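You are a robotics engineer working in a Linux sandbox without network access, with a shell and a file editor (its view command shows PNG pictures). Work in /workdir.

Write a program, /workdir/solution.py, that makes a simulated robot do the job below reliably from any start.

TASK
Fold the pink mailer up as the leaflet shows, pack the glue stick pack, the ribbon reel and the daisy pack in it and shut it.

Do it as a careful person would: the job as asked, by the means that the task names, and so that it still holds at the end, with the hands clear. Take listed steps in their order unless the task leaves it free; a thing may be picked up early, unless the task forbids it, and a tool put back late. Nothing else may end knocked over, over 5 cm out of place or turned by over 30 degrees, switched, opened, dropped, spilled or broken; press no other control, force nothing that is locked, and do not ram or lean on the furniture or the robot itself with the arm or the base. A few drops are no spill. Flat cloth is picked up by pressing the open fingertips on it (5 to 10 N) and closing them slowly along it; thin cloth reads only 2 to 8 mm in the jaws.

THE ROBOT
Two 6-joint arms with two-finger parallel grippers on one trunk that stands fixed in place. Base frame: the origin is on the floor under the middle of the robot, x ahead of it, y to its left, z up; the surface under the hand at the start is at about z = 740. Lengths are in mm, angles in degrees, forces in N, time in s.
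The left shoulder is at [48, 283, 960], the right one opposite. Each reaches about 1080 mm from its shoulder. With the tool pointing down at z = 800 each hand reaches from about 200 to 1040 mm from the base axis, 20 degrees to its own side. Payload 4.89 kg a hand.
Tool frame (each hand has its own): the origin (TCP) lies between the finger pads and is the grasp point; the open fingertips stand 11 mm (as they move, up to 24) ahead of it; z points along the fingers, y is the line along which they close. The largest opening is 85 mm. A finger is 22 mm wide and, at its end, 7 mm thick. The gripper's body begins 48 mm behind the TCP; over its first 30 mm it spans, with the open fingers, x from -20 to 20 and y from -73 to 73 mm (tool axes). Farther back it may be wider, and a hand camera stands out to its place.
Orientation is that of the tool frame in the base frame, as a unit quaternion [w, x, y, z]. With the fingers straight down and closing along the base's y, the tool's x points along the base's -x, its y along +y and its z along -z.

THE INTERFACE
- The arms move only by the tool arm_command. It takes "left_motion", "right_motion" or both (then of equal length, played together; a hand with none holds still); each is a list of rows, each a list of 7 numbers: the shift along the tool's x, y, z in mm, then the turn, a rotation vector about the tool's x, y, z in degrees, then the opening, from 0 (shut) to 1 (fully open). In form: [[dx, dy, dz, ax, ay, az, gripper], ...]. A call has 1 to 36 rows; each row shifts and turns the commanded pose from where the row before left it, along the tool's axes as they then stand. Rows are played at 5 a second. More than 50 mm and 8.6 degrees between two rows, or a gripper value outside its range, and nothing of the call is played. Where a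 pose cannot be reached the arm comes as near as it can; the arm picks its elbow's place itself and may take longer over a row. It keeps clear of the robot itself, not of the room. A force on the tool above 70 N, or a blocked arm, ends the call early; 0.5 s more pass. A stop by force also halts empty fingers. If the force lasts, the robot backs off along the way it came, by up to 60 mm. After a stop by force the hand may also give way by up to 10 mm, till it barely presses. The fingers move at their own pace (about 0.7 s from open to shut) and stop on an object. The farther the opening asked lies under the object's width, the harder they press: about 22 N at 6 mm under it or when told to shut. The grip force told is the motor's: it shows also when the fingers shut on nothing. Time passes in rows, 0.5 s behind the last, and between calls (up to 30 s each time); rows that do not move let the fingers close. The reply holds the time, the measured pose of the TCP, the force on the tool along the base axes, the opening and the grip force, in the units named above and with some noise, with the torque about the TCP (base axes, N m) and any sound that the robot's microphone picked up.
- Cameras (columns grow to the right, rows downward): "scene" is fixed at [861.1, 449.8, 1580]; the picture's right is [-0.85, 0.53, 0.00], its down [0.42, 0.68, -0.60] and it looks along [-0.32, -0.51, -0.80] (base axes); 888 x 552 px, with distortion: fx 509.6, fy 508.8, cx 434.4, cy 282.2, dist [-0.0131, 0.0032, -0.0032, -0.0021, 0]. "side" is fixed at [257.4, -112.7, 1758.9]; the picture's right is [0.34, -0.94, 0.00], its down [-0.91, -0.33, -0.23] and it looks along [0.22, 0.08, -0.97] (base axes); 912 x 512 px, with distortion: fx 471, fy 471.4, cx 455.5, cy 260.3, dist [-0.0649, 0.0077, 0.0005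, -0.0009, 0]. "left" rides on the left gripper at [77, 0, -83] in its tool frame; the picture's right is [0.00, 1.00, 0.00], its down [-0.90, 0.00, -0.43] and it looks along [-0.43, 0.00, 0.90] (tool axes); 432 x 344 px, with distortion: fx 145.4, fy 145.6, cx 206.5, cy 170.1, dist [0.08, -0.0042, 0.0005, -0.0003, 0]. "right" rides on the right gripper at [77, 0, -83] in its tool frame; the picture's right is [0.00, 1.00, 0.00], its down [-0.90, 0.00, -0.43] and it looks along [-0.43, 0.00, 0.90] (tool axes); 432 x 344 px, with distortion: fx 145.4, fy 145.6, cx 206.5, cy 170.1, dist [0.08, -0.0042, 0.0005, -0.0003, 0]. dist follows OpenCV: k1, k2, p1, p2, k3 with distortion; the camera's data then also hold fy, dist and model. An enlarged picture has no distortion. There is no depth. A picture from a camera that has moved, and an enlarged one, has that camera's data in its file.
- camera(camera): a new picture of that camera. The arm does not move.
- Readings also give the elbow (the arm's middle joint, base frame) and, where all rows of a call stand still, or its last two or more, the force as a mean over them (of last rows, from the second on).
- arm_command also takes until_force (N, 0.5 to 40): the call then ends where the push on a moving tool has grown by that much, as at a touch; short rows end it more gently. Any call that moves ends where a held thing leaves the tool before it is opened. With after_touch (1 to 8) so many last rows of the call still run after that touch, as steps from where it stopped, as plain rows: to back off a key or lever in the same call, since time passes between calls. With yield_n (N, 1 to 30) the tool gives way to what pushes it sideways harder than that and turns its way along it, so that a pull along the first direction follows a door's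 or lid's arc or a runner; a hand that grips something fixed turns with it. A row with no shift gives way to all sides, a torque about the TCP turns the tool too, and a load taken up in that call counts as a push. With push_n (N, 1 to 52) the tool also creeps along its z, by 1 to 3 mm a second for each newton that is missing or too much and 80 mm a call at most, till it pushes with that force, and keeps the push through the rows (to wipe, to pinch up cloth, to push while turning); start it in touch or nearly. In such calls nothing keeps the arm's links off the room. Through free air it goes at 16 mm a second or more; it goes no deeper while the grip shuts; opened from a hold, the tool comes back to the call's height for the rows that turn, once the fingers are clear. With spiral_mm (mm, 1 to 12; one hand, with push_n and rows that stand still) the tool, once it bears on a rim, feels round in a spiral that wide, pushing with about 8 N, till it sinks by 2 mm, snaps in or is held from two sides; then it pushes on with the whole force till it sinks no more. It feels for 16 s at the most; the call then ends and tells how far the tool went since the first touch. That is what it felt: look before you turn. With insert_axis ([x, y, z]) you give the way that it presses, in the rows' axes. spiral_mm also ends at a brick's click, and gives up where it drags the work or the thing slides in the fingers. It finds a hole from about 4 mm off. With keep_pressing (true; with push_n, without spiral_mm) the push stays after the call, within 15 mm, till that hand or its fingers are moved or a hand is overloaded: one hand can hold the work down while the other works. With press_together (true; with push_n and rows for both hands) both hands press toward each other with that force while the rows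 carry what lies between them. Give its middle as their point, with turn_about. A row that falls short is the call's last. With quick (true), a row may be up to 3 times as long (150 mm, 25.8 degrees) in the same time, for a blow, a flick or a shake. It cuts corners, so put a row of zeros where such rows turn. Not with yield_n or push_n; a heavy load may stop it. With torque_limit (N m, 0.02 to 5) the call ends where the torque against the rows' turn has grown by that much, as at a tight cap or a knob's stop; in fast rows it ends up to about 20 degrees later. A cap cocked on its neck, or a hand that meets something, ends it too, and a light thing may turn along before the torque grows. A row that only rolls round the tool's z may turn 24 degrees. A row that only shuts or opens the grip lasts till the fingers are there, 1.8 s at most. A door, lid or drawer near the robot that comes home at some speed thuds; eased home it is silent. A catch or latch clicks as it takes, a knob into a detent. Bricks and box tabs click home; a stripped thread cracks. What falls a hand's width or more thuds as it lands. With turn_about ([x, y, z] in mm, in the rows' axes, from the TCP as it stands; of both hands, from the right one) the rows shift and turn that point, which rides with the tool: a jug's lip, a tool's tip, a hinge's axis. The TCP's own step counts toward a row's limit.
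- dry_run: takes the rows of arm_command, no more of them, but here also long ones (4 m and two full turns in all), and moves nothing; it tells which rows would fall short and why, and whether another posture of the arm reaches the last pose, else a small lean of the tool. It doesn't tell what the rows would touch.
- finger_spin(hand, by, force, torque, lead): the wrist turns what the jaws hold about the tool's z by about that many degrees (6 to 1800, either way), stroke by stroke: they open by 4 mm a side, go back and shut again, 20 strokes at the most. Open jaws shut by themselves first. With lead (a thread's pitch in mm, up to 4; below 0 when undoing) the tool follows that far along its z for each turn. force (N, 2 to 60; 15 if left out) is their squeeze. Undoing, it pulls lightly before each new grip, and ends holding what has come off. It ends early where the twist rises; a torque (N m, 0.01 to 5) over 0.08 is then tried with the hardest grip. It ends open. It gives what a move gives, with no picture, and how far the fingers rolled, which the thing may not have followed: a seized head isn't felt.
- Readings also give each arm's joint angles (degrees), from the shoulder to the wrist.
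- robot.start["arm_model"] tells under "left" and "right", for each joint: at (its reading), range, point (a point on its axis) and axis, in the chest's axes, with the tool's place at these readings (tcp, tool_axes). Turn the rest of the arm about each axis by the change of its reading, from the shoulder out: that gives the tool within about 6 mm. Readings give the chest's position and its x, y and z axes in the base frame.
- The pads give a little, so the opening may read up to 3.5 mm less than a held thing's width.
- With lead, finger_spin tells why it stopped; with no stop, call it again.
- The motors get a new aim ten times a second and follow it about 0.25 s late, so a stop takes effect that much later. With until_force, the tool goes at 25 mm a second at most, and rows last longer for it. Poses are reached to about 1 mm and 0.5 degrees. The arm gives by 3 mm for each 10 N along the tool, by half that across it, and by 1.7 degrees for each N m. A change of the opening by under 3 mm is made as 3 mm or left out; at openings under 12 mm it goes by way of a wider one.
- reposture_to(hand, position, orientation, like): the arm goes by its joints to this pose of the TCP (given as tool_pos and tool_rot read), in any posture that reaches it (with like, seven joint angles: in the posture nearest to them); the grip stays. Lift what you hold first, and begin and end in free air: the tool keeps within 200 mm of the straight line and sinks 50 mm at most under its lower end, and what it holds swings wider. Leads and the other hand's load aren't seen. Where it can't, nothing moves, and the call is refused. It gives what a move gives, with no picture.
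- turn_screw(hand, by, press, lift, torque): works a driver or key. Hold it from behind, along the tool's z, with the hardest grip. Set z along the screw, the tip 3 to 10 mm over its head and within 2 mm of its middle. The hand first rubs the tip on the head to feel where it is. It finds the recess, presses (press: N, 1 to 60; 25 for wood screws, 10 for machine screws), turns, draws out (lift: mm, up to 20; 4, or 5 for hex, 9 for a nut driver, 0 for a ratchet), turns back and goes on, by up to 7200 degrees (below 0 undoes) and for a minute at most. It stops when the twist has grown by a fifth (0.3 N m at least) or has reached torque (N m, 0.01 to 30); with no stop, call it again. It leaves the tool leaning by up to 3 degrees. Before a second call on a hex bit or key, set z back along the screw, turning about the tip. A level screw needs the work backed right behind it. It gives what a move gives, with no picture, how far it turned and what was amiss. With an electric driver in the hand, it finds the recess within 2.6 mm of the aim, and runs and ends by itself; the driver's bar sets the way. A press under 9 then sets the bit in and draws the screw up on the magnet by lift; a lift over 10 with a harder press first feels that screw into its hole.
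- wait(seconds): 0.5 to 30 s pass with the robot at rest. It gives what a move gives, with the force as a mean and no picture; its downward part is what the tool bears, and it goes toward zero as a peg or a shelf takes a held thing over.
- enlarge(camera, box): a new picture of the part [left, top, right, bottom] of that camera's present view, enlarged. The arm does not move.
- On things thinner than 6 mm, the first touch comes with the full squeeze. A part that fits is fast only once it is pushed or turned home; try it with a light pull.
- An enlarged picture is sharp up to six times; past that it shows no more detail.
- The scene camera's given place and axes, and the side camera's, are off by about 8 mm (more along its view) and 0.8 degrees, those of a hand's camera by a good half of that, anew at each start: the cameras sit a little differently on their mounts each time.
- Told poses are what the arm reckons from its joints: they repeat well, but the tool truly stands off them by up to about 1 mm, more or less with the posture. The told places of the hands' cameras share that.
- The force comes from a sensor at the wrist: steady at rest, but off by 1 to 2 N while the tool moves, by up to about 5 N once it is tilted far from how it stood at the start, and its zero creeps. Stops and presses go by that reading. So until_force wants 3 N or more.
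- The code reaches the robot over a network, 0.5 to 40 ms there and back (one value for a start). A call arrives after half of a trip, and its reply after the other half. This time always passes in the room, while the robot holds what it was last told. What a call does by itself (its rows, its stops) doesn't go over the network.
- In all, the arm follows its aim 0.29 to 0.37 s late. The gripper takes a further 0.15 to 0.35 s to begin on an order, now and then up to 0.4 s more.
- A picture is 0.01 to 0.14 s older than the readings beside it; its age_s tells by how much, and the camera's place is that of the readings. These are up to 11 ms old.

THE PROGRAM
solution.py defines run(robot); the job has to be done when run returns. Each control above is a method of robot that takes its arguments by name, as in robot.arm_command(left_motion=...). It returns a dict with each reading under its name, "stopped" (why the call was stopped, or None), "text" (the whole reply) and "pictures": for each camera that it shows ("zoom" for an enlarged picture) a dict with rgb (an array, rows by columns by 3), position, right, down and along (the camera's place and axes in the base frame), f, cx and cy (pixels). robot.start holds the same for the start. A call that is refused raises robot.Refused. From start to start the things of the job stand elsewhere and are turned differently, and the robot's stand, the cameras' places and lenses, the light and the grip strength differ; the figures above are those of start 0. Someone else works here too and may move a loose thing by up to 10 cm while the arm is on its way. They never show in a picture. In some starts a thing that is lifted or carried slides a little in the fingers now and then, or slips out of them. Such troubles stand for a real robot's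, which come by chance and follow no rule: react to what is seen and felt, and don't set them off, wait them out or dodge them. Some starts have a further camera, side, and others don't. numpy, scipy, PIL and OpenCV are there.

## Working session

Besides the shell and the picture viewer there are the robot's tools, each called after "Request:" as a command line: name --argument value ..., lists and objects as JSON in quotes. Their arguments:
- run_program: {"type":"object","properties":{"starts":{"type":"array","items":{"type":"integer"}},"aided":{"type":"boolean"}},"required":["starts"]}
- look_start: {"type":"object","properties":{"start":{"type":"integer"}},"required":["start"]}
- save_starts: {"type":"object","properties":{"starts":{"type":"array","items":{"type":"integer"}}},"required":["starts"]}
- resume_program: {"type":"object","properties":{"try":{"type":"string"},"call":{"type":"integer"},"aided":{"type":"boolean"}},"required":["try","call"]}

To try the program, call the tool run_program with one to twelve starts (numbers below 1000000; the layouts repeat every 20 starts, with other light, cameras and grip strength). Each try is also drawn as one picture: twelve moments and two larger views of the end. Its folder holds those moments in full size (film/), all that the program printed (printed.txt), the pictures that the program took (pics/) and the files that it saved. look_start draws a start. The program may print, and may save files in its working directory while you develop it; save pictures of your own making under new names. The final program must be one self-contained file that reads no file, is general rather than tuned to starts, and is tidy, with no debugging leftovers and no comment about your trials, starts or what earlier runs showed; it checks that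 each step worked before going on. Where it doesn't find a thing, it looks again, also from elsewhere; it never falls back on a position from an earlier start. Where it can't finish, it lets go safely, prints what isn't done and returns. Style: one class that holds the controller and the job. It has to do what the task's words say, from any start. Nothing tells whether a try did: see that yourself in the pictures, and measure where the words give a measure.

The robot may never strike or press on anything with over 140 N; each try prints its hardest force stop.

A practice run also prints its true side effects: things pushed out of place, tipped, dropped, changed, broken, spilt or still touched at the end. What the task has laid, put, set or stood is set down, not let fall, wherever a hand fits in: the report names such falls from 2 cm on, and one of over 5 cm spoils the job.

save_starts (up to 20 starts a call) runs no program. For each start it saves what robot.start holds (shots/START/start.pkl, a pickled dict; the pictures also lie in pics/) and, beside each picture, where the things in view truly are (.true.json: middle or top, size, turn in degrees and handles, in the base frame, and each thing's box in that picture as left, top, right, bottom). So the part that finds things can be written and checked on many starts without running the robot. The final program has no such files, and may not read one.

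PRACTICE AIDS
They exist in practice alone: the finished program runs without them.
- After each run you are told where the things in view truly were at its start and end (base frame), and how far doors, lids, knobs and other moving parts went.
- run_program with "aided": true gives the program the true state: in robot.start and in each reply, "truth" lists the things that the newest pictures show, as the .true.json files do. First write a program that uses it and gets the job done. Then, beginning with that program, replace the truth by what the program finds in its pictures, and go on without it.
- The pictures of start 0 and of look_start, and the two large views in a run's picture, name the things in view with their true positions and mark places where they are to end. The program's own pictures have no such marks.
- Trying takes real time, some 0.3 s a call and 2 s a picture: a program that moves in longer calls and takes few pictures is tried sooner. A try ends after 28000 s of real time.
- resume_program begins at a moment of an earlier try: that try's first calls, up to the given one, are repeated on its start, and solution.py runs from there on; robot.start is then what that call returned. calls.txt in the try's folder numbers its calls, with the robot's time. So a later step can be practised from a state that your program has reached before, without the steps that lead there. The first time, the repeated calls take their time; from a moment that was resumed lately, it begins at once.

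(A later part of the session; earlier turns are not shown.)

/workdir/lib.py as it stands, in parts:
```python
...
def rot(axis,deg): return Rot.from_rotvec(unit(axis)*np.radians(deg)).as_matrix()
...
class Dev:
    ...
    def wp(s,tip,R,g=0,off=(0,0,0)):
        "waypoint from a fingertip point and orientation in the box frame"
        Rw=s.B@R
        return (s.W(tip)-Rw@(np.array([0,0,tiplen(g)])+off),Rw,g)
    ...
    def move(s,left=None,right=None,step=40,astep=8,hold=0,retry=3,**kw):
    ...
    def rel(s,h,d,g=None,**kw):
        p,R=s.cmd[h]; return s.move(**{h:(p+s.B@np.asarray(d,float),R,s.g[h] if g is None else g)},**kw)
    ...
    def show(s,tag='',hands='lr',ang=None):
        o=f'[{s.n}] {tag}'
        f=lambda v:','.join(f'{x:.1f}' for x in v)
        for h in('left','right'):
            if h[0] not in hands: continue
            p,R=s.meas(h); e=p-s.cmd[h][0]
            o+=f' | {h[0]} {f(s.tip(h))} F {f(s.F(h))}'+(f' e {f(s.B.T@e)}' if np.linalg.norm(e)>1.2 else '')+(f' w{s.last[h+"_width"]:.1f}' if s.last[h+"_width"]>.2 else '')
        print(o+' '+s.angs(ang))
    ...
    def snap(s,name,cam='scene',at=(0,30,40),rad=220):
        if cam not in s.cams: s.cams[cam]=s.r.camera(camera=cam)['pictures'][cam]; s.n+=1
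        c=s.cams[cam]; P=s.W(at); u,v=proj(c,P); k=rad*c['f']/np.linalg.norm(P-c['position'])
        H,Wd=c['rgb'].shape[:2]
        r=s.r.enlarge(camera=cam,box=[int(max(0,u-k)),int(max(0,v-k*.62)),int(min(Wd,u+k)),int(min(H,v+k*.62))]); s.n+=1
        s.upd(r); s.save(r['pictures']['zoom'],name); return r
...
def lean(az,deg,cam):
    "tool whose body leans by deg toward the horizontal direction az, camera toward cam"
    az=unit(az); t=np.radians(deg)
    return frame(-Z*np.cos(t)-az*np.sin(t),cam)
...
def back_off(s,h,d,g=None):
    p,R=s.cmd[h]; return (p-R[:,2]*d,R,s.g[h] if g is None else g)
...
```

```bash
cd /workdir && ls && cat lib.py && cat steps.py && cat exp.py && cat mk.sh last.sh
```

```text
__pycache__
arms.py
dry.py
exp.py
last.sh
lib.py
mk.sh
model.py
mont.py
old_steps.py
pics
runs
shots
solution.py
start0
steps.py
tools.py
v
import numpy as np, cv2, json, time
from scipy.spatial.transform import Rotation as Rot
_log=open('log.txt','w')
def print(*a):
    _log.write(' '.join(str(x) for x in a)+'\n'); _log.flush()
def unit(v):
    v=np.asarray(v,float); return v/np.linalg.norm(v)
def rot(axis,deg): return Rot.from_rotvec(unit(axis)*np.radians(deg)).as_matrix()
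def frame(z,x):
    z=unit(z); x=np.asarray(x,float); x=unit(x-z*(x@z)); return np.column_stack([x,np.cross(z,x),z])
def proj(cam,P):
    d=np.asarray(P,float)-np.array(cam['position']); x=d@np.array(cam['right']);y=d@np.array(cam['down']);z=d@np.array(cam['along'])
    x=x/z;y=y/z
    if cam.get('dist') is not None:
        k1,k2,p1,p2,k3=cam['dist']; r=x*x+y*y; s=1+k1*r+k2*r*r
        x,y=x*s+2*p1*x*y+p2*(r+2*x*x),y*s+p1*(r+2*y*y)+2*p2*x*y
    return np.stack([cam['f']*x+cam['cx'],cam.get('fy',cam['f'])*y+cam['cy']],-1)
X,Y,Z=np.eye(3)
def tiplen(g):
    # reach of the fingertips beyond the TCP at opening g
    w=85*g/2
    return 11+ (np.sqrt(57.15**2-(w-5.1)**2)-np.sqrt(57.15**2-(42.5-5.1)**2))*13/13.7
class Dev:
    def __init__(s,robot):
        s.r=robot; s.last=robot.start; s.fake=type(robot).__name__=='Fake'; s.n=0; s.dirty={}; s.cmd={}; s.g={}
        s.cams=dict(robot.start.get('pictures') or {})
        for h in('left','right'):
            s.sync(h); s.g[h]=min(1,max(0,s.last[h+'_width']/85))
        s.o=np.zeros(3); s.B=np.eye(3); s.th={}; s.t0=time.time()
        s.upd(robot.start)
    def upd(s,r):
        for t in r.get('truth') or []: s.th[t['name']]=t
    def meas(s,h):
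        q=s.last[h+'_tool_rot']; return np.array(s.last[h+'_tool_pos'],float),Rot.from_quat([q[1],q[2],q[3],q[0]]).as_matrix()
    def sync(s,h): s.cmd[h]=s.meas(h)
    def setbox(s):
        if s.fake and s.n: return
        m=s.th['pink mailer']; c=np.array(m['centre'],float); a=np.radians(m['yaw'])
        s.o=np.array([c[0],c[1],740.]); s.B=rot(Z,np.degrees(a))
    def W(s,p): return s.o+s.B@np.asarray(p,float)
    def L(s,p): return s.B.T@(np.asarray(p,float)-s.o)
    def wp(s,tip,R,g=0,off=(0,0,0)):
        "waypoint from a fingertip point and orientation in the box frame"
        Rw=s.B@R
        return (s.W(tip)-Rw@(np.array([0,0,tiplen(g)])+off),Rw,g)
    def tip(s,h,off=(0,0,0)):
        p,R=s.meas(h); return s.L(p+R@(np.array([0,0,tiplen(s.last[h+'_width']/85)])+off))
    def F(s,h): return s.B.T@np.array(s.last.get(h+'_mean force') or s.last[h+'_contact_force'])
    def move(s,left=None,right=None,step=40,astep=8,hold=0,retry=3,**kw):
        paths={h:(w if isinstance(w,list) else [w]) for h,w in(('left',left),('right',right)) if w is not None}
        n=max(len(w) for w in paths.values())
        for h in paths: paths[h]=paths[h]+[paths[h][-1]]*(n-len(paths[h]))
        rows={h:[] for h in paths}; cur={h:s.cmd[h] for h in paths}
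        for i in range(n):
            k=1
            for h in paths:
                p,R,g=paths[h][i]; p0,R0=cur[h]
                k=max(k,int(np.ceil(np.linalg.norm(p-p0)/step)),int(np.ceil(np.degrees(Rot.from_matrix(R0.T@R).magnitude())/astep)))
            for h in paths:
                p,R,g=paths[h][i]; p0,R0=cur[h]; rv=Rot.from_matrix(R0.T@R).as_rotvec()/k; Rc=R0
                for j in range(k):
                    rows[h].append([*(Rc.T@(p-p0)/k),*np.degrees(rv),g]); Rc=Rc@Rot.from_rotvec(rv).as_matrix()
                cur[h]=(p,R); s.g[h]=g
        for h in paths: rows[h]+=[[0,0,0,0,0,0,s.g[h]]]*hold
        N=len(next(iter(rows.values())))
        for a in range(0,N,36):
            r=s.r.arm_command(**{h+'_motion':[[float(v) for v in x] for x in rows[h][a:a+36]] for h in rows},**kw)
            s.last=r; s.upd(r); s.n+=1
            extra={k:v for k,v in r.items() if not any(k.endswith(e) for e in('tool_pos','tool_rot','_force','mean force','moment','width','angles','elbow','z of')) and k not in('t','text','pictures','truth','chest position','chest axes','stopped')}
            extra={k:v for k,v in extra.items() if 'as much as was asked' not in str(v) and 'still pressing' not in k and k!='stops so far' and 'held thing left' not in str(v)}
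            if extra: print('   *',str(extra)[:230])
            if any('out of reach' in k for k in extra): s.snap('fail',rad=400); raise SystemExit
            if r['stopped'] and 'held thing left' in r['stopped'] and retry:
                for h in ('left','right'): s.sync(h)
                print('   (left the tool; again)'); return s.move(**{h:paths[h][-1] for h in paths},step=step,astep=astep,hold=hold,retry=retry-1,**kw)
            if r['stopped']:
                if 'as much as was asked' not in r['stopped']: print('   stopped:',r['stopped'])
                for h in ('left','right'): s.sync(h)
                return r
        for h in paths: s.cmd[h]=cur[h]
        for h in paths:
            p,R=s.meas(h); f=R.T@s.B@s.F(h)
            if 'push_n' in kw or 'yield_n' in kw: s.cmd[h]=(p-R@(f*[.22,.22,.33]),R); s.dirty[h]=True
            elif s.dirty.get(h) and np.linalg.norm(f)<2.5: s.sync(h); s.dirty[h]=False
            elif np.linalg.norm(f)<2.5 and np.linalg.norm(p-s.cmd[h][0])>1.5:
                print('   resync',h,np.round(s.B.T@(p-s.cmd[h][0]),1)); s.sync(h)
        return r
    def rel(s,h,d,g=None,**kw):
        p,R=s.cmd[h]; return s.move(**{h:(p+s.B@np.asarray(d,float),R,s.g[h] if g is None else g)},**kw)
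    def ax(s,h,v): return [float(x) for x in s.cmd[h][1].T@s.B@unit(v)]
    def show(s,tag='',hands='lr',ang=None):
        o=f'[{s.n}] {tag}'
        f=lambda v:','.join(f'{x:.1f}' for x in v)
        for h in('left','right'):
            if h[0] not in hands: continue
            p,R=s.meas(h); e=p-s.cmd[h][0]
            o+=f' | {h[0]} {f(s.tip(h))} F {f(s.F(h))}'+(f' e {f(s.B.T@e)}' if np.linalg.norm(e)>1.2 else '')+(f' w{s.last[h+"_width"]:.1f}' if s.last[h+"_width"]>.2 else '')
        print(o+' '+s.angs(ang))
    def angs(s,only=None):
        ab=lambda n:''.join(w[0] for w in n[12:].split()).upper()
        m=s.th.get('pink mailer')
        if m is None: return ''
        c=s.L(m['centre']); dy=(m['yaw']-np.degrees(np.arctan2(s.B[1,0],s.B[0,0]))+180)%360-180
        return f"box {c[0]:.0f},{c[1]:.0f},{c[2]:.0f},{dy:.0f}d,{m.get('tilt')} "+' '.join(f"{ab(n)}={t['now']:.0f}" for n,t in sorted(s.th.items()) if 'now' in t and (abs(t['now'])>.6 if only is None else ab(n) in only))
    def angles(s,tag=''):
        ab=lambda n:''.join(w[0] for w in n[12:].split()).upper()
        m=s.th['pink mailer']
        print('    ',tag,'box',np.round(s.L(m['centre']),0),m['yaw'],m.get('tilt'),' '.join(f"{ab(n)}={t['now']:.0f}" for n,t in sorted(s.th.items()) if 'now' in t))
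    def snap(s,name,cam='scene',at=(0,30,40),rad=220):
        if cam not in s.cams: s.cams[cam]=s.r.camera(camera=cam)['pictures'][cam]; s.n+=1
        c=s.cams[cam]; P=s.W(at); u,v=proj(c,P); k=rad*c['f']/np.linalg.norm(P-c['position'])
        H,Wd=c['rgb'].shape[:2]
        r=s.r.enlarge(camera=cam,box=[int(max(0,u-k)),int(max(0,v-k*.62)),int(min(Wd,u+k)),int(min(H,v+k*.62))]); s.n+=1
        s.upd(r); s.save(r['pictures']['zoom'],name); return r
    def pic(s,name,cam):
        r=s.r.camera(camera=cam); s.n+=1; s.upd(r); s.save(r['pictures'][cam],name); return r
    def save(s,p,n):
        cv2.imwrite(n+'.png',cv2.cvtColor(p['rgb'],cv2.COLOR_RGB2BGR))
        json.dump({a:(np.asarray(b).tolist() if not isinstance(b,str) else b) for a,b in p.items() if a!='rgb'},open(n+'.json','w'))
np.set_printoptions(suppress=True,precision=2,linewidth=200)
SIDE={'left':1,'right':-1}
def wrist_frame(h,p,z):
    "tool orientation with the last joint at zero, for a TCP p and a tool axis z"
    s=SIDE[h]; w=(p-242*z)[:2]-[60,420*s]
    a=np.arctan2(w[1],w[0])+s*np.arcsin(134/np.linalg.norm(w))
    n=np.array([-np.sin(a),np.cos(a),0])
    return frame(z,np.cross(n,z))
def roll_of(h,p,R):
    A=wrist_frame(h,p,R[:,2]).T@R
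    return np.degrees(np.arctan2(A[1,0],A[0,0]))
def lean(az,deg,cam):
    "tool whose body leans by deg toward the horizontal direction az, camera toward cam"
    az=unit(az); t=np.radians(deg)
    return frame(-Z*np.cos(t)-az*np.sin(t),cam)
def _swing(s,h,a,b):
    (p0,R0),(p1,R1,g)=a,b
    q0,q1=roll_of(h,p0,R0),roll_of(h,p1,R1)
    if abs(q1)>173: print('   ! roll',h,round(q1))
    n=int(max(1,np.ceil(np.linalg.norm(p1-p0)/45),np.ceil((abs(q1-q0)+np.degrees(np.arccos(np.clip(R0[:,2]@R1[:,2],-1,1))))/7.5)))
    out=[]
    for t in np.arange(1,n+1)/n:
        p=p0+(p1-p0)*t; z=unit(R0[:,2]*(1-t)+R1[:,2]*t)
        out.append((p,wrist_frame(h,p,z)@rot(Z,q0+(q1-q0)*t),g))
    return out
def go(s,left=None,right=None,**kw):
    "free motion through waypoints, rolling the way the wrist allows"
    P={}
    for h,w in(('left',left),('right',right)):
        if w is None: continue
        cur=s.cmd[h]; P[h]=[]
        for x in (w if isinstance(w,list) else [w]):
            P[h]+=_swing(s,h,cur,x); cur=x[:2]
    return s.move(**P,step=49,astep=8.5,**kw)
def up(s,h,z,g=None):
    p,R=s.cmd[h]; return (np.array([p[0],p[1],740.+z]),R,s.g[h] if g is None else g)
def back_off(s,h,d,g=None):
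    p,R=s.cmd[h]; return (p-R[:,2]*d,R,s.g[h] if g is None else g)
def press(s,h,n,v=(0,0,-1),rows=5,keep=False):
    kw={'keep_pressing':True} if keep else {}
    return s.rel(h,[0,0,0],hold=rows,push_n=n,insert_axis=s.ax(h,v),**kw)
Dev.go=go; Dev.up=up; Dev.back_off=back_off; Dev.press=press
sin=lambda a:np.sin(np.radians(a)); cos=lambda a:np.cos(np.radians(a))
def against(P,n,R,hy=5.):
    "tip centre such that the shut fingertip just touches the plane through P with outward normal n"
    n=unit(n); return np.asarray(P,float)+n*(11*abs(n@R[:,0])+hy*abs(n@R[:,1]))
def park(h,g=0): return (np.array([450,410.*SIDE[h],1000]),frame(-Z,-X),g)
def find_edge(d,h,v,n):
    p,R=d.meas(h); d.move(**{h:(p+Z*.6,R,0)})
    for k in range(4):
        d.press(h,n,v,rows=6); d.show('edge',h[0])
        if -d.F(h)@v>.7*n or d.fake: return
def need(d,name,lo,hi=999):
    if d.fake: return
    v=[t['now'] for n,t in d.th.items() if ''.join(w[0] for w in n[12:].split()).upper()==name][0]
    if not lo<=v<=hi: print('ABORT',name,v); d.snap('fail',rad=300); raise SystemExit
def turn_path(d,h,o1,yaw1,c,g,da=6,ds=25):
    c=np.array(c,float); p,R=d.cmd[h]; pl=d.L(p); Rl=d.B.T@R
    yaw0=np.degrees(np.arctan2(d.B[1,0],d.B[0,0])); dy=(yaw1-yaw0+180)%360-180
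    c0=d.W(c); c1=np.array([*o1,740.])+rot(Z,yaw1)@c; n=int(max(abs(dy)/da,np.linalg.norm(c1-c0)/ds))+1; P=[]
    for t in np.arange(1,n+1)/n:
        B=rot(Z,yaw0+dy*t); P.append((c0+(c1-c0)*t+B@(pl-c),B@Rl,g))
    d.o=np.array([*o1,740.]); d.B=rot(Z,yaw1); return P
def front(d,A,B):
    m=-SIDE[A]; RH=lean(Y,28,Y); R=lean(Y,1,-Y); off=np.array([-11.,0,0]); x=28*m
    d.go(**{A:d.wp([x,-126,70],R,0,off),B:d.wp([0,32,70],RH,1)})
    d.move(**{A:d.wp([x,-125,2],R,0,off),B:d.wp([0,32,8],RH,1)},hold=1)
    d.press(B,40,(0,-.3,-1),keep=True); d.press(A,3,rows=4); d.show('table')
    find_edge(d,A,Y,17)
    t=d.tip(A,off); y0=t[1]+119.4; z0=t[2]
    def arc(a,dl,sl=0): return d.wp([x,y0-56.5-(62.9-dl)*cos(a),z0+(62.9-dl)*sin(a)-sl],R,0,off)
    d.move(**{A:[arc(a,4.5) for a in(3,7,11,15,20,25,30,35,40,45,50)]},hold=1); d.show('50',A[0])
    d.move(**{A:[d.wp([x,-123,44],R,0,off),d.wp([x,-123,9],R,0,off)]},step=15); d.show('out',A[0]); need(d,'FW',12)
    d.move(**{A:[arc(a,0,15) for a in(22,30,38,46,54)]+[d.wp([x,y,z],R,0,off) for y,z in((-78,40),(-60,42))]},step=10,hold=1); d.show('up',A[0])
    RP=lean(X*m,15,-X*m); x2=55*m
    d.go(**{A:[d.wp([x,-105,42],R,0,off),d.wp([x,-110,75],R,0,off),d.wp([x2+10*m,-85,75],RP,.8)]})
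    d.move(**{A:[d.wp([x2,-85,30],RP,.8),d.wp([x2,-70,31],RP,.6),d.wp([x2,-56,32],RP,.45)]},step=15); d.show('pre',A[0])
    d.move(**{A:[d.wp([x2,-56.5+k,32],RP,g) for k,g in((3,.3),(3,.2),(1,.1),(0,0))]},hold=4); d.show('pinch',A[0])
    d.move(**{B:d.wp([0,50,70],RH,1)}); d.go(**{B:park(B,0)})
def carry(d,h,o1,yaw1):
    d.move(**{h:turn_path(d,h,o1,yaw1,(0,60,0),0)},hold=2); d.show('carried',h[0])
def swing(d,h,a,dz=0,p0=None):
    p,R=(p0 or d.cmd[h])[:2]; c=d.W([0,-56.5,1.5]); ax=d.B@-X; n=int(abs(a)/8)+1
    return [(c+rot(ax,a*t)@(p-c)+Z*dz*t,rot(ax,a*t)@R,0) for t in np.linspace(0,1,n+1)[1:]]
def fw_pose(d,h,a,dz=0,g=0,r=30.5):
    m=-SIDE[h]; Q=rot(X,90-a)
    return d.wp(np.array([55*m,-56.5,1.5+dz])+Q@Z*r,Q@lean(X*m,15,-X*m),g)
def release(d,h,a=50):
    d.move(**{h:fw_pose(d,h,a,0,.3)},hold=2); d.move(**{h:fw_pose(d,h,a,0,.3,90)}); d.show('let go','')
def pinch(d,h,a=50):
    d.go(**{h:[fw_pose(d,h,a,50,.45,95),fw_pose(d,h,a,0,.45,80)]})
    d.move(**{h:fw_pose(d,h,a,0,.45)},step=20); d.move(**{h:fw_pose(d,h,a)},hold=4); d.show('pinch',h[0])
def back1(d,A,B):
    off=np.array([-11.,0,0]); R=lambda t:lean(Y,t,Y)
    at=lambda y,z,t:d.wp([0,y,z],R(t),0,off); pol=lambda e,r,t:at(56.5+r*cos(e),r*sin(e),t)
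    d.go(**{B:[at(320,110,60),at(320,45,60)]})
    d.move(**{A:[fw_pose(d,A,90-58*t,90*t) for t in np.linspace(0,1,8)[1:]]},hold=2); d.show('lifted',A[0])
    d.move(**{B:at(256,45,60)})
    d.move(**{A:[fw_pose(d,A,32+8*t,90*(1-t)) for t in np.linspace(0,1,5)[1:]]},step=25); d.show('down',A[0])
    release(d,A,40); RH=lean(-Y,20,-X*-SIDE[A])
    RH=lean(-Y,20,-Y)
    d.go(**{A:[d.wp([0,-50,110],RH,1),d.wp([0,-15,50],RH,1)]}); d.move(**{A:d.wp([0,-12,8],RH,1)},step=15)
    d.press(A,30,(0,.2,-1),keep=True); d.show('hold',A[0])
    for seg in [[pol(20,203,60),pol(32,202,60)],[pol(44,202,60),pol(56,202,60),pol(68,202,58)],[pol(80,202,55),pol(92,202,55)],[pol(78,202,55),pol(64,202,58),pol(50,202,60),pol(36,202,60)]]:
        d.move(**{B:seg},step=25,astep=6,hold=1); d.show('',B[0]); need(d,'BW',8)
    d.move(**{A:d.wp([0,-35,100],RH,1)})
def back2(d,A,B,skip=0,top=165):
    off=np.array([-11.,0,0]); R=lambda t:lean(Y,t,Y)
    at=lambda y,z,t:d.wp([0,y,z],R(t),0,off); pol=lambda e,r,t:at(56.5+r*cos(e),r*sin(e),t)
    def on(a,r,t):
        n=np.array([0,sin(a),-cos(a)]); return d.wp(against(np.array([0,56.5+r*cos(a),1.5+r*sin(a)])+1.5*n,n,R(t)),R(t),0)
    fw=lambda a:fw_pose(d,A,a)
    if not skip:
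        pinch(d,A); d.move(**{A:[fw(a) for a in(58,66,74,82,90)]})
        d.move(**{B:[pol(50,200,60),pol(62,195,60),pol(74,160,58),pol(84,110,54),on(95,55,48)]},step=20,hold=1); d.show('',B[0])
    d.move(**{A:[fw(a) for a in(78,66,54,42,32)],B:[on(a,52,t) for a,t in((99,48),(104,47),(112,45),(124,40),(138,35))]},step=15,hold=1); d.show('over')
    for a in(150,158,top):
        d.move(**{B:on(a,50,24)},hold=3); d.show(a)
    d.last=d.r.wait(seconds=20); d.upd(d.last); d.show('held')
    d.move(**{B:[on(135,52,35),on(120,52,42),on(100,52,48),on(70,55,55),at(130,60,55)]},step=20); d.show('rest','')
    d.last=d.r.wait(seconds=10); d.upd(d.last); d.show('later','')
    d.move(**{A:[fw(a) for a in(43,55,65,75,83,90)],B:d.back_off(B,60)}); d.show('A up',''); d.go(**{B:park(B,0)}); d.show('back','')
def ear_pose(s,b,e):
    """fingertip that holds an ear at e degrees; s the side, b +1 for the back ear"""
    u=np.array([s*cos(e),-b*sin(e),0]); n=np.array([s*sin(e),b*cos(e),0]); z=27
    if b>0:
        az=np.interp(e,[0,60,90,160],[-35,-5,12,65]); v=np.array([s*cos(az),-sin(az),0]); R=lean(v,np.interp(e,[70,160],[40,25]),v); z=np.interp(e,[0,60,100],[12,16,12])
    else: R=lean([s,np.interp(e,[70,160],[0,.5]),0],15,s*X)
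    return against(np.array([95*s,56.5*b,z])+36*u+1.5*n,n,R,8 if b>0 else 10),R
def ears(d,B,hold=2):
    s=-SIDE[B]
    for b in(1,-1):
        p,R=ear_pose(s,b,-45*(b>0)); p=p+Y*b*22
        d.go(**{B:[d.wp(p-R[:,2]*130,R),d.wp(p-R[:,2]*70,R)]})
        d.move(**{B:[d.wp(p+Y*b*8*(b>0),R)]+[d.wp(*ear_pose(s,b,e)) for e in range(-45*(b>0),61,15)]},step=20); d.show('ear',B[0]); need(d,'BW',60,92)
        d.move(**{B:[d.wp(*ear_pose(s,b,e)) for e in range(75,166,15)]},step=20,hold=5*hold); d.show('ear',B[0])
        p,R=ear_pose(s,b,75)
        d.move(**{B:[d.wp(*ear_pose(s,b,e)) for e in range(150,70,-15)]+[d.wp(p-R[:,2]*90,R)]},step=25); d.show('rest','')
def side(d,A,B):
    s=-SIDE[B]; R=lambda t:lean(s*X,t,-Y); y=-5
    def at(x,z,t,g,f=1): return d.wp([s*x,y,z],R(t),g,np.array([0,f*s*(42.5*g+3),0]))
    pol=lambda e,r,t,g=0:at(98+r*cos(e),r*sin(e),t,g)
    d.go(**{B:[at(250,110,60,0),at(255,22,60,0)]})
    d.move(**{A:[fw_pose(d,A,90-55*t,70*t*t) for t in np.linspace(0,1,7)[1:]]},hold=1); d.move(**{B:at(212,22,60,0)}); d.show('under',B[0])
    d.move(**{A:[fw_pose(d,A,35+55*t,70*(1-t)**2) for t in np.linspace(0,1,7)[1:]]}); d.show('down',A[0])
    G=.5
    for seg in[[pol(20,112,60),pol(32,108,60),pol(45,104,60),pol(55,102,60,G),at(135,92,60,G)],[at(115,48,60,G,-1),at(103,48,60,G,-1)],[at(103,50,40,G,-1),at(103,50,20,G,-1)],[at(103,48,0,G,-1)]]:
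        d.move(**{B:seg},step=12,astep=6,hold=1); d.show('',B[0])
    for g,z in((.35,40),(.22,34),(.12,32),(0,32)):
        d.move(**{B:at(103,z,0,max(g,.12),-1)[:2]+(g,)},hold=4); d.show('',B[0]); need(d,'LWT' if s<0 else 'RWT',50)
    d.snap('s1',at=(90*s,0,50),rad=160)
    d.move(**{B:d.back_off(B,0,.4)},hold=2); d.move(**{B:d.back_off(B,90)}); d.show('side',''); d.go(**{B:park(B,0)}); d.snap('s2',at=(60*s,0,50),rad=160)
def run(robot):
    d=Dev(robot); d.o=np.array([590,-90,740.]); d.g['right']=0; d.g['left']=0
    back2(d,'right','left',1); carry(d,'right',(620,0),-90)
    ears(d,'left'); side(d,'right','left')
    print(d.last['t'],time.time()-d.t0)
cd /workdir; cat lib.py steps.py ${1:-exp.py} > solution.py; python3 -m py_compile solution.py
#!/bin/bash
cat $(ls -d /workdir/runs/* | tail -${1:-1} | head -1)/log.txt
```

```bash
cd /workdir && ./last.sh | tail -40; ls runs/034*/; cat mont.py; python3 mont.py - 2 0.8 s1 s2 2>&1 | tail -3
```

```text
[1] over | l 0.6,19.8,39.3 F 2.5,3.4,2.5 | r 54.5,-82.9,17.3 F -0.4,-4.6,-0.3 w2.8 box -2,-2,2,1d,1 BW=136 FW=34 LBE=-1 L=1 RBE=-1 TF=1
[2] 150 | l 0.9,15.1,33.9 F -0.5,8.6,12.1 e 0.8,0.8,5.0 | r 54.7,-84.0,17.8 F 1.0,-7.6,-1.2 e -0.1,-1.6,0.3 w2.8 box -2,-4,1,1d,0 BW=143 FW=33 LBE=-12 L=1 RBE=-12 TF=1
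[3] 158 | l 0.8,11.9,29.8 F -2.9,10.7,18.2 e 0.8,1.4,7.7 | r 55.0,-84.1,17.7 F 0.8,-7.8,-1.8 e -0.0,-1.7,0.3 w2.8 box -2,-4,1,1d,0 BW=148 FW=33 LBE=-23 L=-2 RBE=-23
[4] 165 | l 1.1,10.2,27.0 F -3.9,11.2,21.8 e 1.1,1.5,9.3 | r 55.1,-84.1,17.7 F 1.1,-7.9,-2.3 e 0.1,-1.7,0.3 w2.8 box -1,-4,1,1d,0 BW=151 FW=33 LBE=-33 L=-6 RBE=-33
[4] held | l 1.2,8.5,22.7 F -1.0,4.4,12.7 e 1.2,-0.4,5.1 | r 55.4,-83.1,17.0 F 1.6,-6.3,-2.6 w3.2 box -1,-4,2,1d,0 BW=155 FW=33 LBE=-56 L=-12 RBE=-56 TF=-2
[5] rest box -2,-2,3,1d,1 BW=94 FW=33 LBE=-31 RBE=-31 TF=-2
[5] later box -2,-2,3,1d,1 BW=94 FW=33 LBE=-31 RBE=-31 TF=-2
[6] A up box 0,1,3,0d,1 BW=89 FW=89 LBE=-31 RBE=-31 ROW=1 TF=-1
   resync left [-0.1 -0.8 -1.9]
[7] back box 0,1,4,0d,1 BW=89 FW=89 LBE=-31 RBE=-31 ROW=1 TF=-1
[8] carried | r 54.4,-56.6,31.4 F 1.0,0.7,1.8 w2.8 box -1,1,3,0d,1 BW=89 FW=89 LBE=-31 RBE=-31 ROW=1 TF=-1
[10] ear | l -125.0,31.7,16.4 F -1.8,2.5,-1.2 box -2,-1,3,1d,1 BW=89 FW=89 LBE=57 RBE=-31 ROW=1 TF=-1
   resync left [-1.4 -0.4  1.2]
[11] ear | l -65.0,34.5,13.2 F -0.3,0.2,-0.8 box -1,1,3,0d,1 BW=85 FW=89 LBE=158 RBE=-31 ROW=1 TF=-1
[12] rest box -1,1,3,0d,1 BW=85 FW=89 LBE=87 RBE=-31 ROW=1 TF=-1
[14] ear | l -126.0,-33.4,26.1 F -0.5,-1.6,-0.8 box 0,2,3,-1d,1 BW=85 FW=89 LBE=87 LFE=53 RBE=-31 ROW=1 TF=-1
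[15] ear | l -63.1,-33.4,26.5 F -1.1,0.8,-0.2 box -1,0,3,0d,1 BW=85 FW=89 LBE=87 LFE=164 RBE=-31 ROW=1 TF=-1
[16] rest box -1,0,3,0d,1 BW=85 FW=89 LBE=87 LFE=90 RBE=-31 ROW=1 TF=-1
[19] under | l -215.6,-3.9,21.7 F -5.2,1.6,9.5 e -2.1,1.1,2.2 box -2,-2,72,0d,0 BW=85 FW=34 LBE=87 LFE=90 RBE=-30 TF=-1
[20] down | r 54.5,-56.8,32.1 F 1.3,-0.4,1.4 w2.8 box -2,0,3,0d,1 BW=85 FW=89 LBE=87 LFE=90 LIW=5 LOW=11 LWT=6 RBE=-28 ROW=1 TF=-1
[21]  | l -146.9,-4.8,70.2 F -1.7,0.9,-1.9 w42.5 box -2,1,3,0d,1 BW=85 FW=89 LBE=87 LFE=90 LIW=5 LOW=66 LWT=6 RBE=-28 ROW=1 TF=-1
[22]  | l -91.4,-4.2,69.1 F -4.1,1.7,0.5 w44.0 box 0,1,2,0d,0 BW=85 FW=89 LBE=91 LFE=90 LIW=11 LOW=90 LWT=28 RBE=-28 ROW=1 TF=-1
[23]  | l -80.3,-4.2,58.5 F -1.5,1.1,2.2 w44.0 box -1,0,2,0d,0 BW=85 FW=89 LBE=90 LFE=90 LIW=9 LOW=90 LWT=81 RBE=-28 ROW=1 TF=-1
[24]  | l -78.7,-4.7,48.2 F 0.1,0.2,2.6 w43.2 box -1,0,2,0d,0 BW=85 FW=89 LBE=90 LFE=90 LIW=19 LOW=90 LWT=95 RBE=-28 ROW=1 TF=-1
   (left the tool; again)
[26]  | l -85.3,-4.6,40.7 F 0.6,-0.3,2.2 w30.5 box -1,0,2,0d,0 BW=86 FW=89 LBE=90 LFE=90 LIW=38 LOW=90 LWT=98 RBE=-28 TF=-1
[27]  | l -90.4,-5.1,35.7 F -0.5,0.7,3.9 e 0.2,-0.1,1.6 w20.5 box -1,0,2,0d,0 BW=86 FW=89 LBE=90 LFE=90 LIW=58 LOW=90 LWT=99 RBE=-28 TF=-1
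[28]  | l -93.0,-5.0,35.0 F 3.8,-1.2,6.7 e 1.6,-0.1,2.9 w18.8 box -2,0,1,0d,0 BW=86 FW=89 LBE=89 LFE=89 LIW=63 LOW=89 LWT=98 RBE=-28 TF=-1
[29]  | l -93.1,-5.0,35.0 F 3.7,-1.3,7.2 e 1.5,-0.1,2.9 w18.8 box -2,0,1,0d,0 BW=86 FW=89 LBE=89 LFE=89 LIW=64 LOW=89 LWT=98 RBE=-28 TF=-1
   resync left [ 2.  -0.4  3.3]
   resync left [-0.3  0.4 -3.6]
[33] side box -1,0,2,0d,0 BW=86 FW=89 LBE=87 LFE=89 LIW=35 LOW=51 LWT=57 RBE=-28 TF=-1
208.4 389.7074134349823
calls.txt
film
film.png
log.txt
pics
printed.txt
s1.json
s1.png
s2.json
s2.png
solution.py
import sys,cv2,glob,numpy as np
# usage: mont.py [run|-] cols scale names...
run=sys.argv[1]; run=sorted(glob.glob('/workdir/runs/*'))[-1] if run=='-' else sorted(glob.glob(f'/workdir/runs/{run}*'))[-1]
cols=int(sys.argv[2]); sc=float(sys.argv[3]); ims=[]
for n in sys.argv[4:]:
    for f in sorted(glob.glob(f'{run}/{n}.png')):
        im=cv2.imread(f); W=int(888*sc);H=int(550*sc)
        k=min(W/im.shape[1],H/im.shape[0]); im=cv2.resize(im,None,fx=k,fy=k,interpolation=cv2.INTER_AREA)
        c=np.zeros((H,W,3),'u1'); im=im[:H,:W]; c[:im.shape[0],:im.shape[1]]=im
        cv2.putText(c,f.split('/')[-1][:-4],(4,18),0,.6,(0,255,255),2); ims.append(c)
while len(ims)%cols: ims.append(np.zeros_like(ims[0]))
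cv2.imwrite('/workdir/v/m.jpg',np.vstack([np.hstack(ims[i:i+cols]) for i in range(0,len(ims),cols)]),[1,88])
```

View /workdir/v/m.jpg

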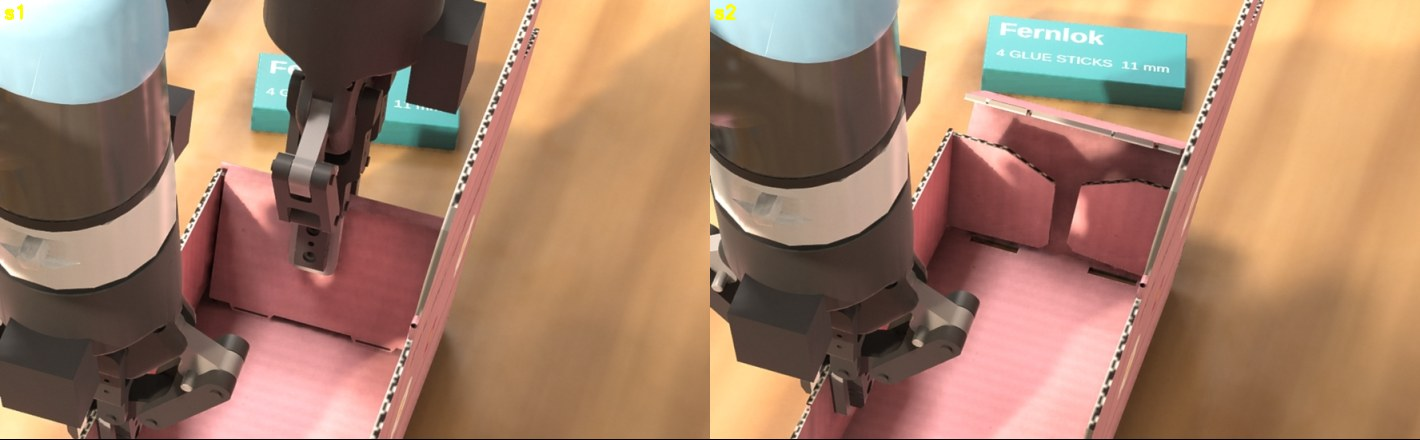

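```bash
cd /workdir && sed -n '50,70p' runs/034*/calls.txt | cut -c1-150; ls runs | tail -3
cat > exp.py <<'E'
def run(robot):
    d=Dev(robot); d.o=np.array([620,0,740.]); d.B=rot(Z,-90); d.g['right']=0
    A,B='right','left'; s=-1; R=lambda t:lean(s*X,t,-Y); y=-5
    def at(x,z,t,g,f=1): return d.wp([s*x,y,z],R(t),g,np.array([0,f*s*(42.5*g+3),0]))
    d.show('start')
    for g,z in((.38,40),(.33,30),(.33,20),(.3,14),(.12,14),(0,14)):
        d.move(**{B:at(103,z,0,max(g,.12),-1)[:2]+(g,)},hold=3); d.show('',B[0])
    d.snap('s1',at=(90*s,0,50),rad=160)
    d.rel(B,[0,0,5],hold=2); d.show('up',B[0])
    d.rel(B,[0,0,-10],hold=2); d.show('down',B[0])
    d.move(**{B:d.back_off(B,0,.4)},hold=2); d.move(**{B:d.back_off(B,90)}); d.show('side',''); d.snap('s2',at=(60*s,0,50),rad=160)
E
./mk.sh
```

```text
50 163.1 s arm_command
51 165.8 s arm_command
52 169.9 s arm_command
53 172.7 s arm_command
54 177.0 s arm_command
55 180.3 s arm_command
56 181.4 s arm_command
57 184.5 s arm_command
58 187.4 s arm_command
59 189.3 s arm_command
60 191.8 s arm_command
61 193.6 s arm_command
62 195.3 s arm_command
63 197.0 s arm_command
64 198.7 s arm_command
65 200.4 s arm_command
66 202.1 s arm_command
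67 202.1 s camera
68 202.2 s enlarge
69 204.6 s arm_command
70 205.9 s arm_command
032_start14
033_start14
034_start14
```

Request:
resume_program --try "034_start14" --call 59 --aided true

```text
start 14: the program ran to its end; ended at 208 s after 13 calls; force stops 0; side effects: kit box front is still touched; picture: runs/035_start14/film.png
truly, at the start (base frame, mm): pink mailer middle [551.0, -69.0, 741.0], turned -92.0 degrees; glue stick pack middle [592.0, 287.0, 748.0], turned 16.0 degrees; pink mailer inside top [555.0, -69.0, 743.0], turned -92.0 degrees; ribbon reel middle [499.0, -401.0, 749.0], turned 79.0 degrees; daisy pack middle [617.0, -387.0, 749.0], turned 105.0 degrees; pink mailer left back ear middle [643.0, 48.0, 741.0], turned to 0.0 degrees (shut 90.0, open 0.0); pink mailer left outer wall middle [557.0, 61.0, 741.0], turned to -0.0 degrees (shut 90.0, open 0.0); pink mailer left wall top middle [558.0, 96.0, 741.0], turned to 0.0 degrees (shut 90.0, open 0.0); pink mailer left lid wing middle [731.0, 34.0, 741.0], turned to 0.0 degrees (shut 90.0, open 0.0); pink mailer left inner wall middle [560.0, 130.0, 741.0], turned to 0.0 degrees (shut 90.0, open 0.0); pink mailer back wall middle [640.0, -72.0, 741.0], turned to -0.0 degrees (shut 90.0, open 0.0); pink mailer right inner wall middle [543.0, -268.0, 741.0], turned to 0.0 degrees (shut 90.0, open 0.0); pink mailer lid middle [726.0, -76.0, 741.0], turned to -0.0 degrees (shut 90.0, open 0.0); pink mailer right wall top middle [545.0, -234.0, 741.0], turned to 0.0 degrees (shut 90.0, open 0.0); pink mailer left front ear middle [470.0, 55.0, 741.0], turned to -0.0 degrees (shut 90.0, open 0.0); pink mailer right outer wall middle [546.0, -199.0, 741.0], turned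 to -0.0 degrees (shut 90.0, open 0.0)
truly, at the end (base frame, mm): pink mailer middle [620.0, 1.0, 742.0], turned -90.0 degrees; glue stick pack middle [593.0, 240.0, 748.0], turned 13.0 degrees; pink mailer inside top [624.0, 1.0, 743.0], turned -90.0 degrees; ribbon reel middle [499.0, -401.0, 749.0], turned 79.0 degrees; daisy pack middle [617.0, -387.0, 749.0], turned 105.0 degrees; pink mailer left wall top middle [620.0, 97.0, 805.0], turned to 80.1 degrees (shut 90.0, open 0.0); pink mailer right front ear middle [563.0, -119.0, 772.0], turned to -0.0 degrees (shut 90.0, open 0.0); pink mailer front wall middle [563.0, 1.0, 773.0], turned to 89.3 degrees (shut 90.0, open 0.0); pink mailer left lid wing middle [681.0, 112.0, 860.0], turned to 0.0 degrees (shut 90.0, open 0.0); pink mailer left inner wall middle [620.0, 93.0, 775.0], turned to 99.2 degrees (shut 90.0, open 0.0); pink mailer left outer wall middle [620.0, 100.0, 774.0], turned to 89.6 degrees (shut 90.0, open 0.0); pink mailer left front ear middle [588.0, 96.0, 772.0], turned to 89.5 degrees (shut 90.0, open 0.0); pink mailer left back ear middle [652.0, 97.0, 773.0], turned to 89.5 degrees (shut 90.0, open 0.0); pink mailer right outer wall middle [620.0, -129.0, 742.0], turned to 0.6 degrees (shut 90.0, open 0.0); pink mailer lid middle [681.0, 2.0, 859.0], turned to -0.1 degrees (shut 90.0, open 0.0); pink mailer right wall top middle [620.0, -164.0, 742.0], turned to -0.0 degrees (shut 90.0, open 0.0)
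truly, parts that move: pink mailer left back ear turns from 90 (shut) to 0 (open) degrees: 0 at the start, -56.1 to 157.5 on the way, 89.5 at the end; pink mailer left outer wall turns from 90 (shut) to 0 (open) degrees: -0 at the start, -0.4 to 90.4 on the way, 89.6 at the end; pink mailer left wall top turns from 90 (shut) to 0 (open) degrees: 0 at the start, 0 to 98.7 on the way, 80.1 at the end; pink mailer left lid wing turns from 90 (shut) to 0 (open) degrees: 0 at the start, 0 to 0 on the way, 0 at the end; pink mailer left inner wall turns from 90 (shut) to 0 (open) degrees: 0 at the start, 0 to 109.2 on the way, 99.2 at the end; pink mailer back wall turns from 90 (shut) to 0 (open) degrees: -0 at the start, -0 to 155.3 on the way, 87.8 at the end; pink mailer right inner wall turns from 90 (shut) to 0 (open) degrees: 0 at the start, 0 to 0 on the way, -0 at the end; pink mailer lid turns from 90 (shut) to 0 (open) degrees: -0 at the start, -11.6 to 1.1 on the way, -0.1 at the end
```

```bash
cd /workdir && ./last.sh
```

```text
[0] start | l -91.4,-4.4,69.0 F -4.1,1.7,0.5 w44.0 | r 55.4,-56.6,31.7 F 3.6,-0.5,-0.2 w2.8 box 0,1,2,0d,0 BW=85 FW=89 LBE=91 LFE=90 LIW=11 LOW=90 LWT=28 ROW=1
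[1]  | l -83.5,-4.6,41.0 F -3.1,0.8,3.4 w33.2 box 0,0,2,0d,0 BW=85 FW=89 LBE=90 LFE=90 LIW=37 LOW=90 LWT=96 ROW=1
[2]  | l -85.3,-4.5,31.7 F -3.0,0.2,5.3 e 0.7,0.3,1.5 w29.5 box 0,0,2,0d,0 BW=86 FW=89 LBE=90 LFE=90 LIW=49 LOW=90 LWT=98 ROW=1
[3]  | l -85.5,-4.9,21.5 F -3.0,0.5,4.7 e 0.5,-0.0,1.3 w29.5 box -1,0,2,0d,0 BW=86 FW=89 LBE=90 LFE=90 LIW=55 LOW=90 LWT=98
[4]  | l -86.6,-4.6,16.0 F -2.4,-0.1,5.5 e 0.7,0.2,1.9 w27.2 box -1,0,2,0d,0 BW=86 FW=89 LBE=90 LFE=90 LIW=60 LOW=90 LWT=99
[5]  | l -93.0,-4.9,16.4 F 2.5,-1.7,6.8 e 1.6,-0.1,2.3 w18.8 box -2,0,2,0d,0 BW=86 FW=89 LBE=89 LFE=89 LIW=90 LOW=89 LWT=79
[6]  | l -93.1,-4.9,16.4 F 0.8,-2.4,7.9 e 1.5,-0.1,2.3 w18.5 box -2,0,2,0d,0 BW=86 FW=89 LBE=89 LFE=89 LIW=90 LOW=89 LWT=79
[9] up | l -95.1,-4.7,18.0 F -1.9,0.1,-0.7 w9.2 box 0,0,2,0d,0 BW=86 FW=89 LBE=90 LFE=90 LIW=109 LOW=90 LWT=71
   * {'heard': 'click, click'}
[10] down | l -94.6,-4.7,15.9 F -4.9,-3.4,15.0 e 0.3,0.1,6.9 w9.5 box 0,0,2,0d,0 BW=87 FW=89 LBE=90 LFE=90 LIW=100 LOW=90 LWT=80
   resync left [-0.1  0.2  7. ]
   resync left [ 0.4  0.2 -7.4]
[12] side box -1,0,2,0d,0 BW=88 FW=89 LBE=90 LFE=90 LIW=99 LOW=90 LWT=80
```

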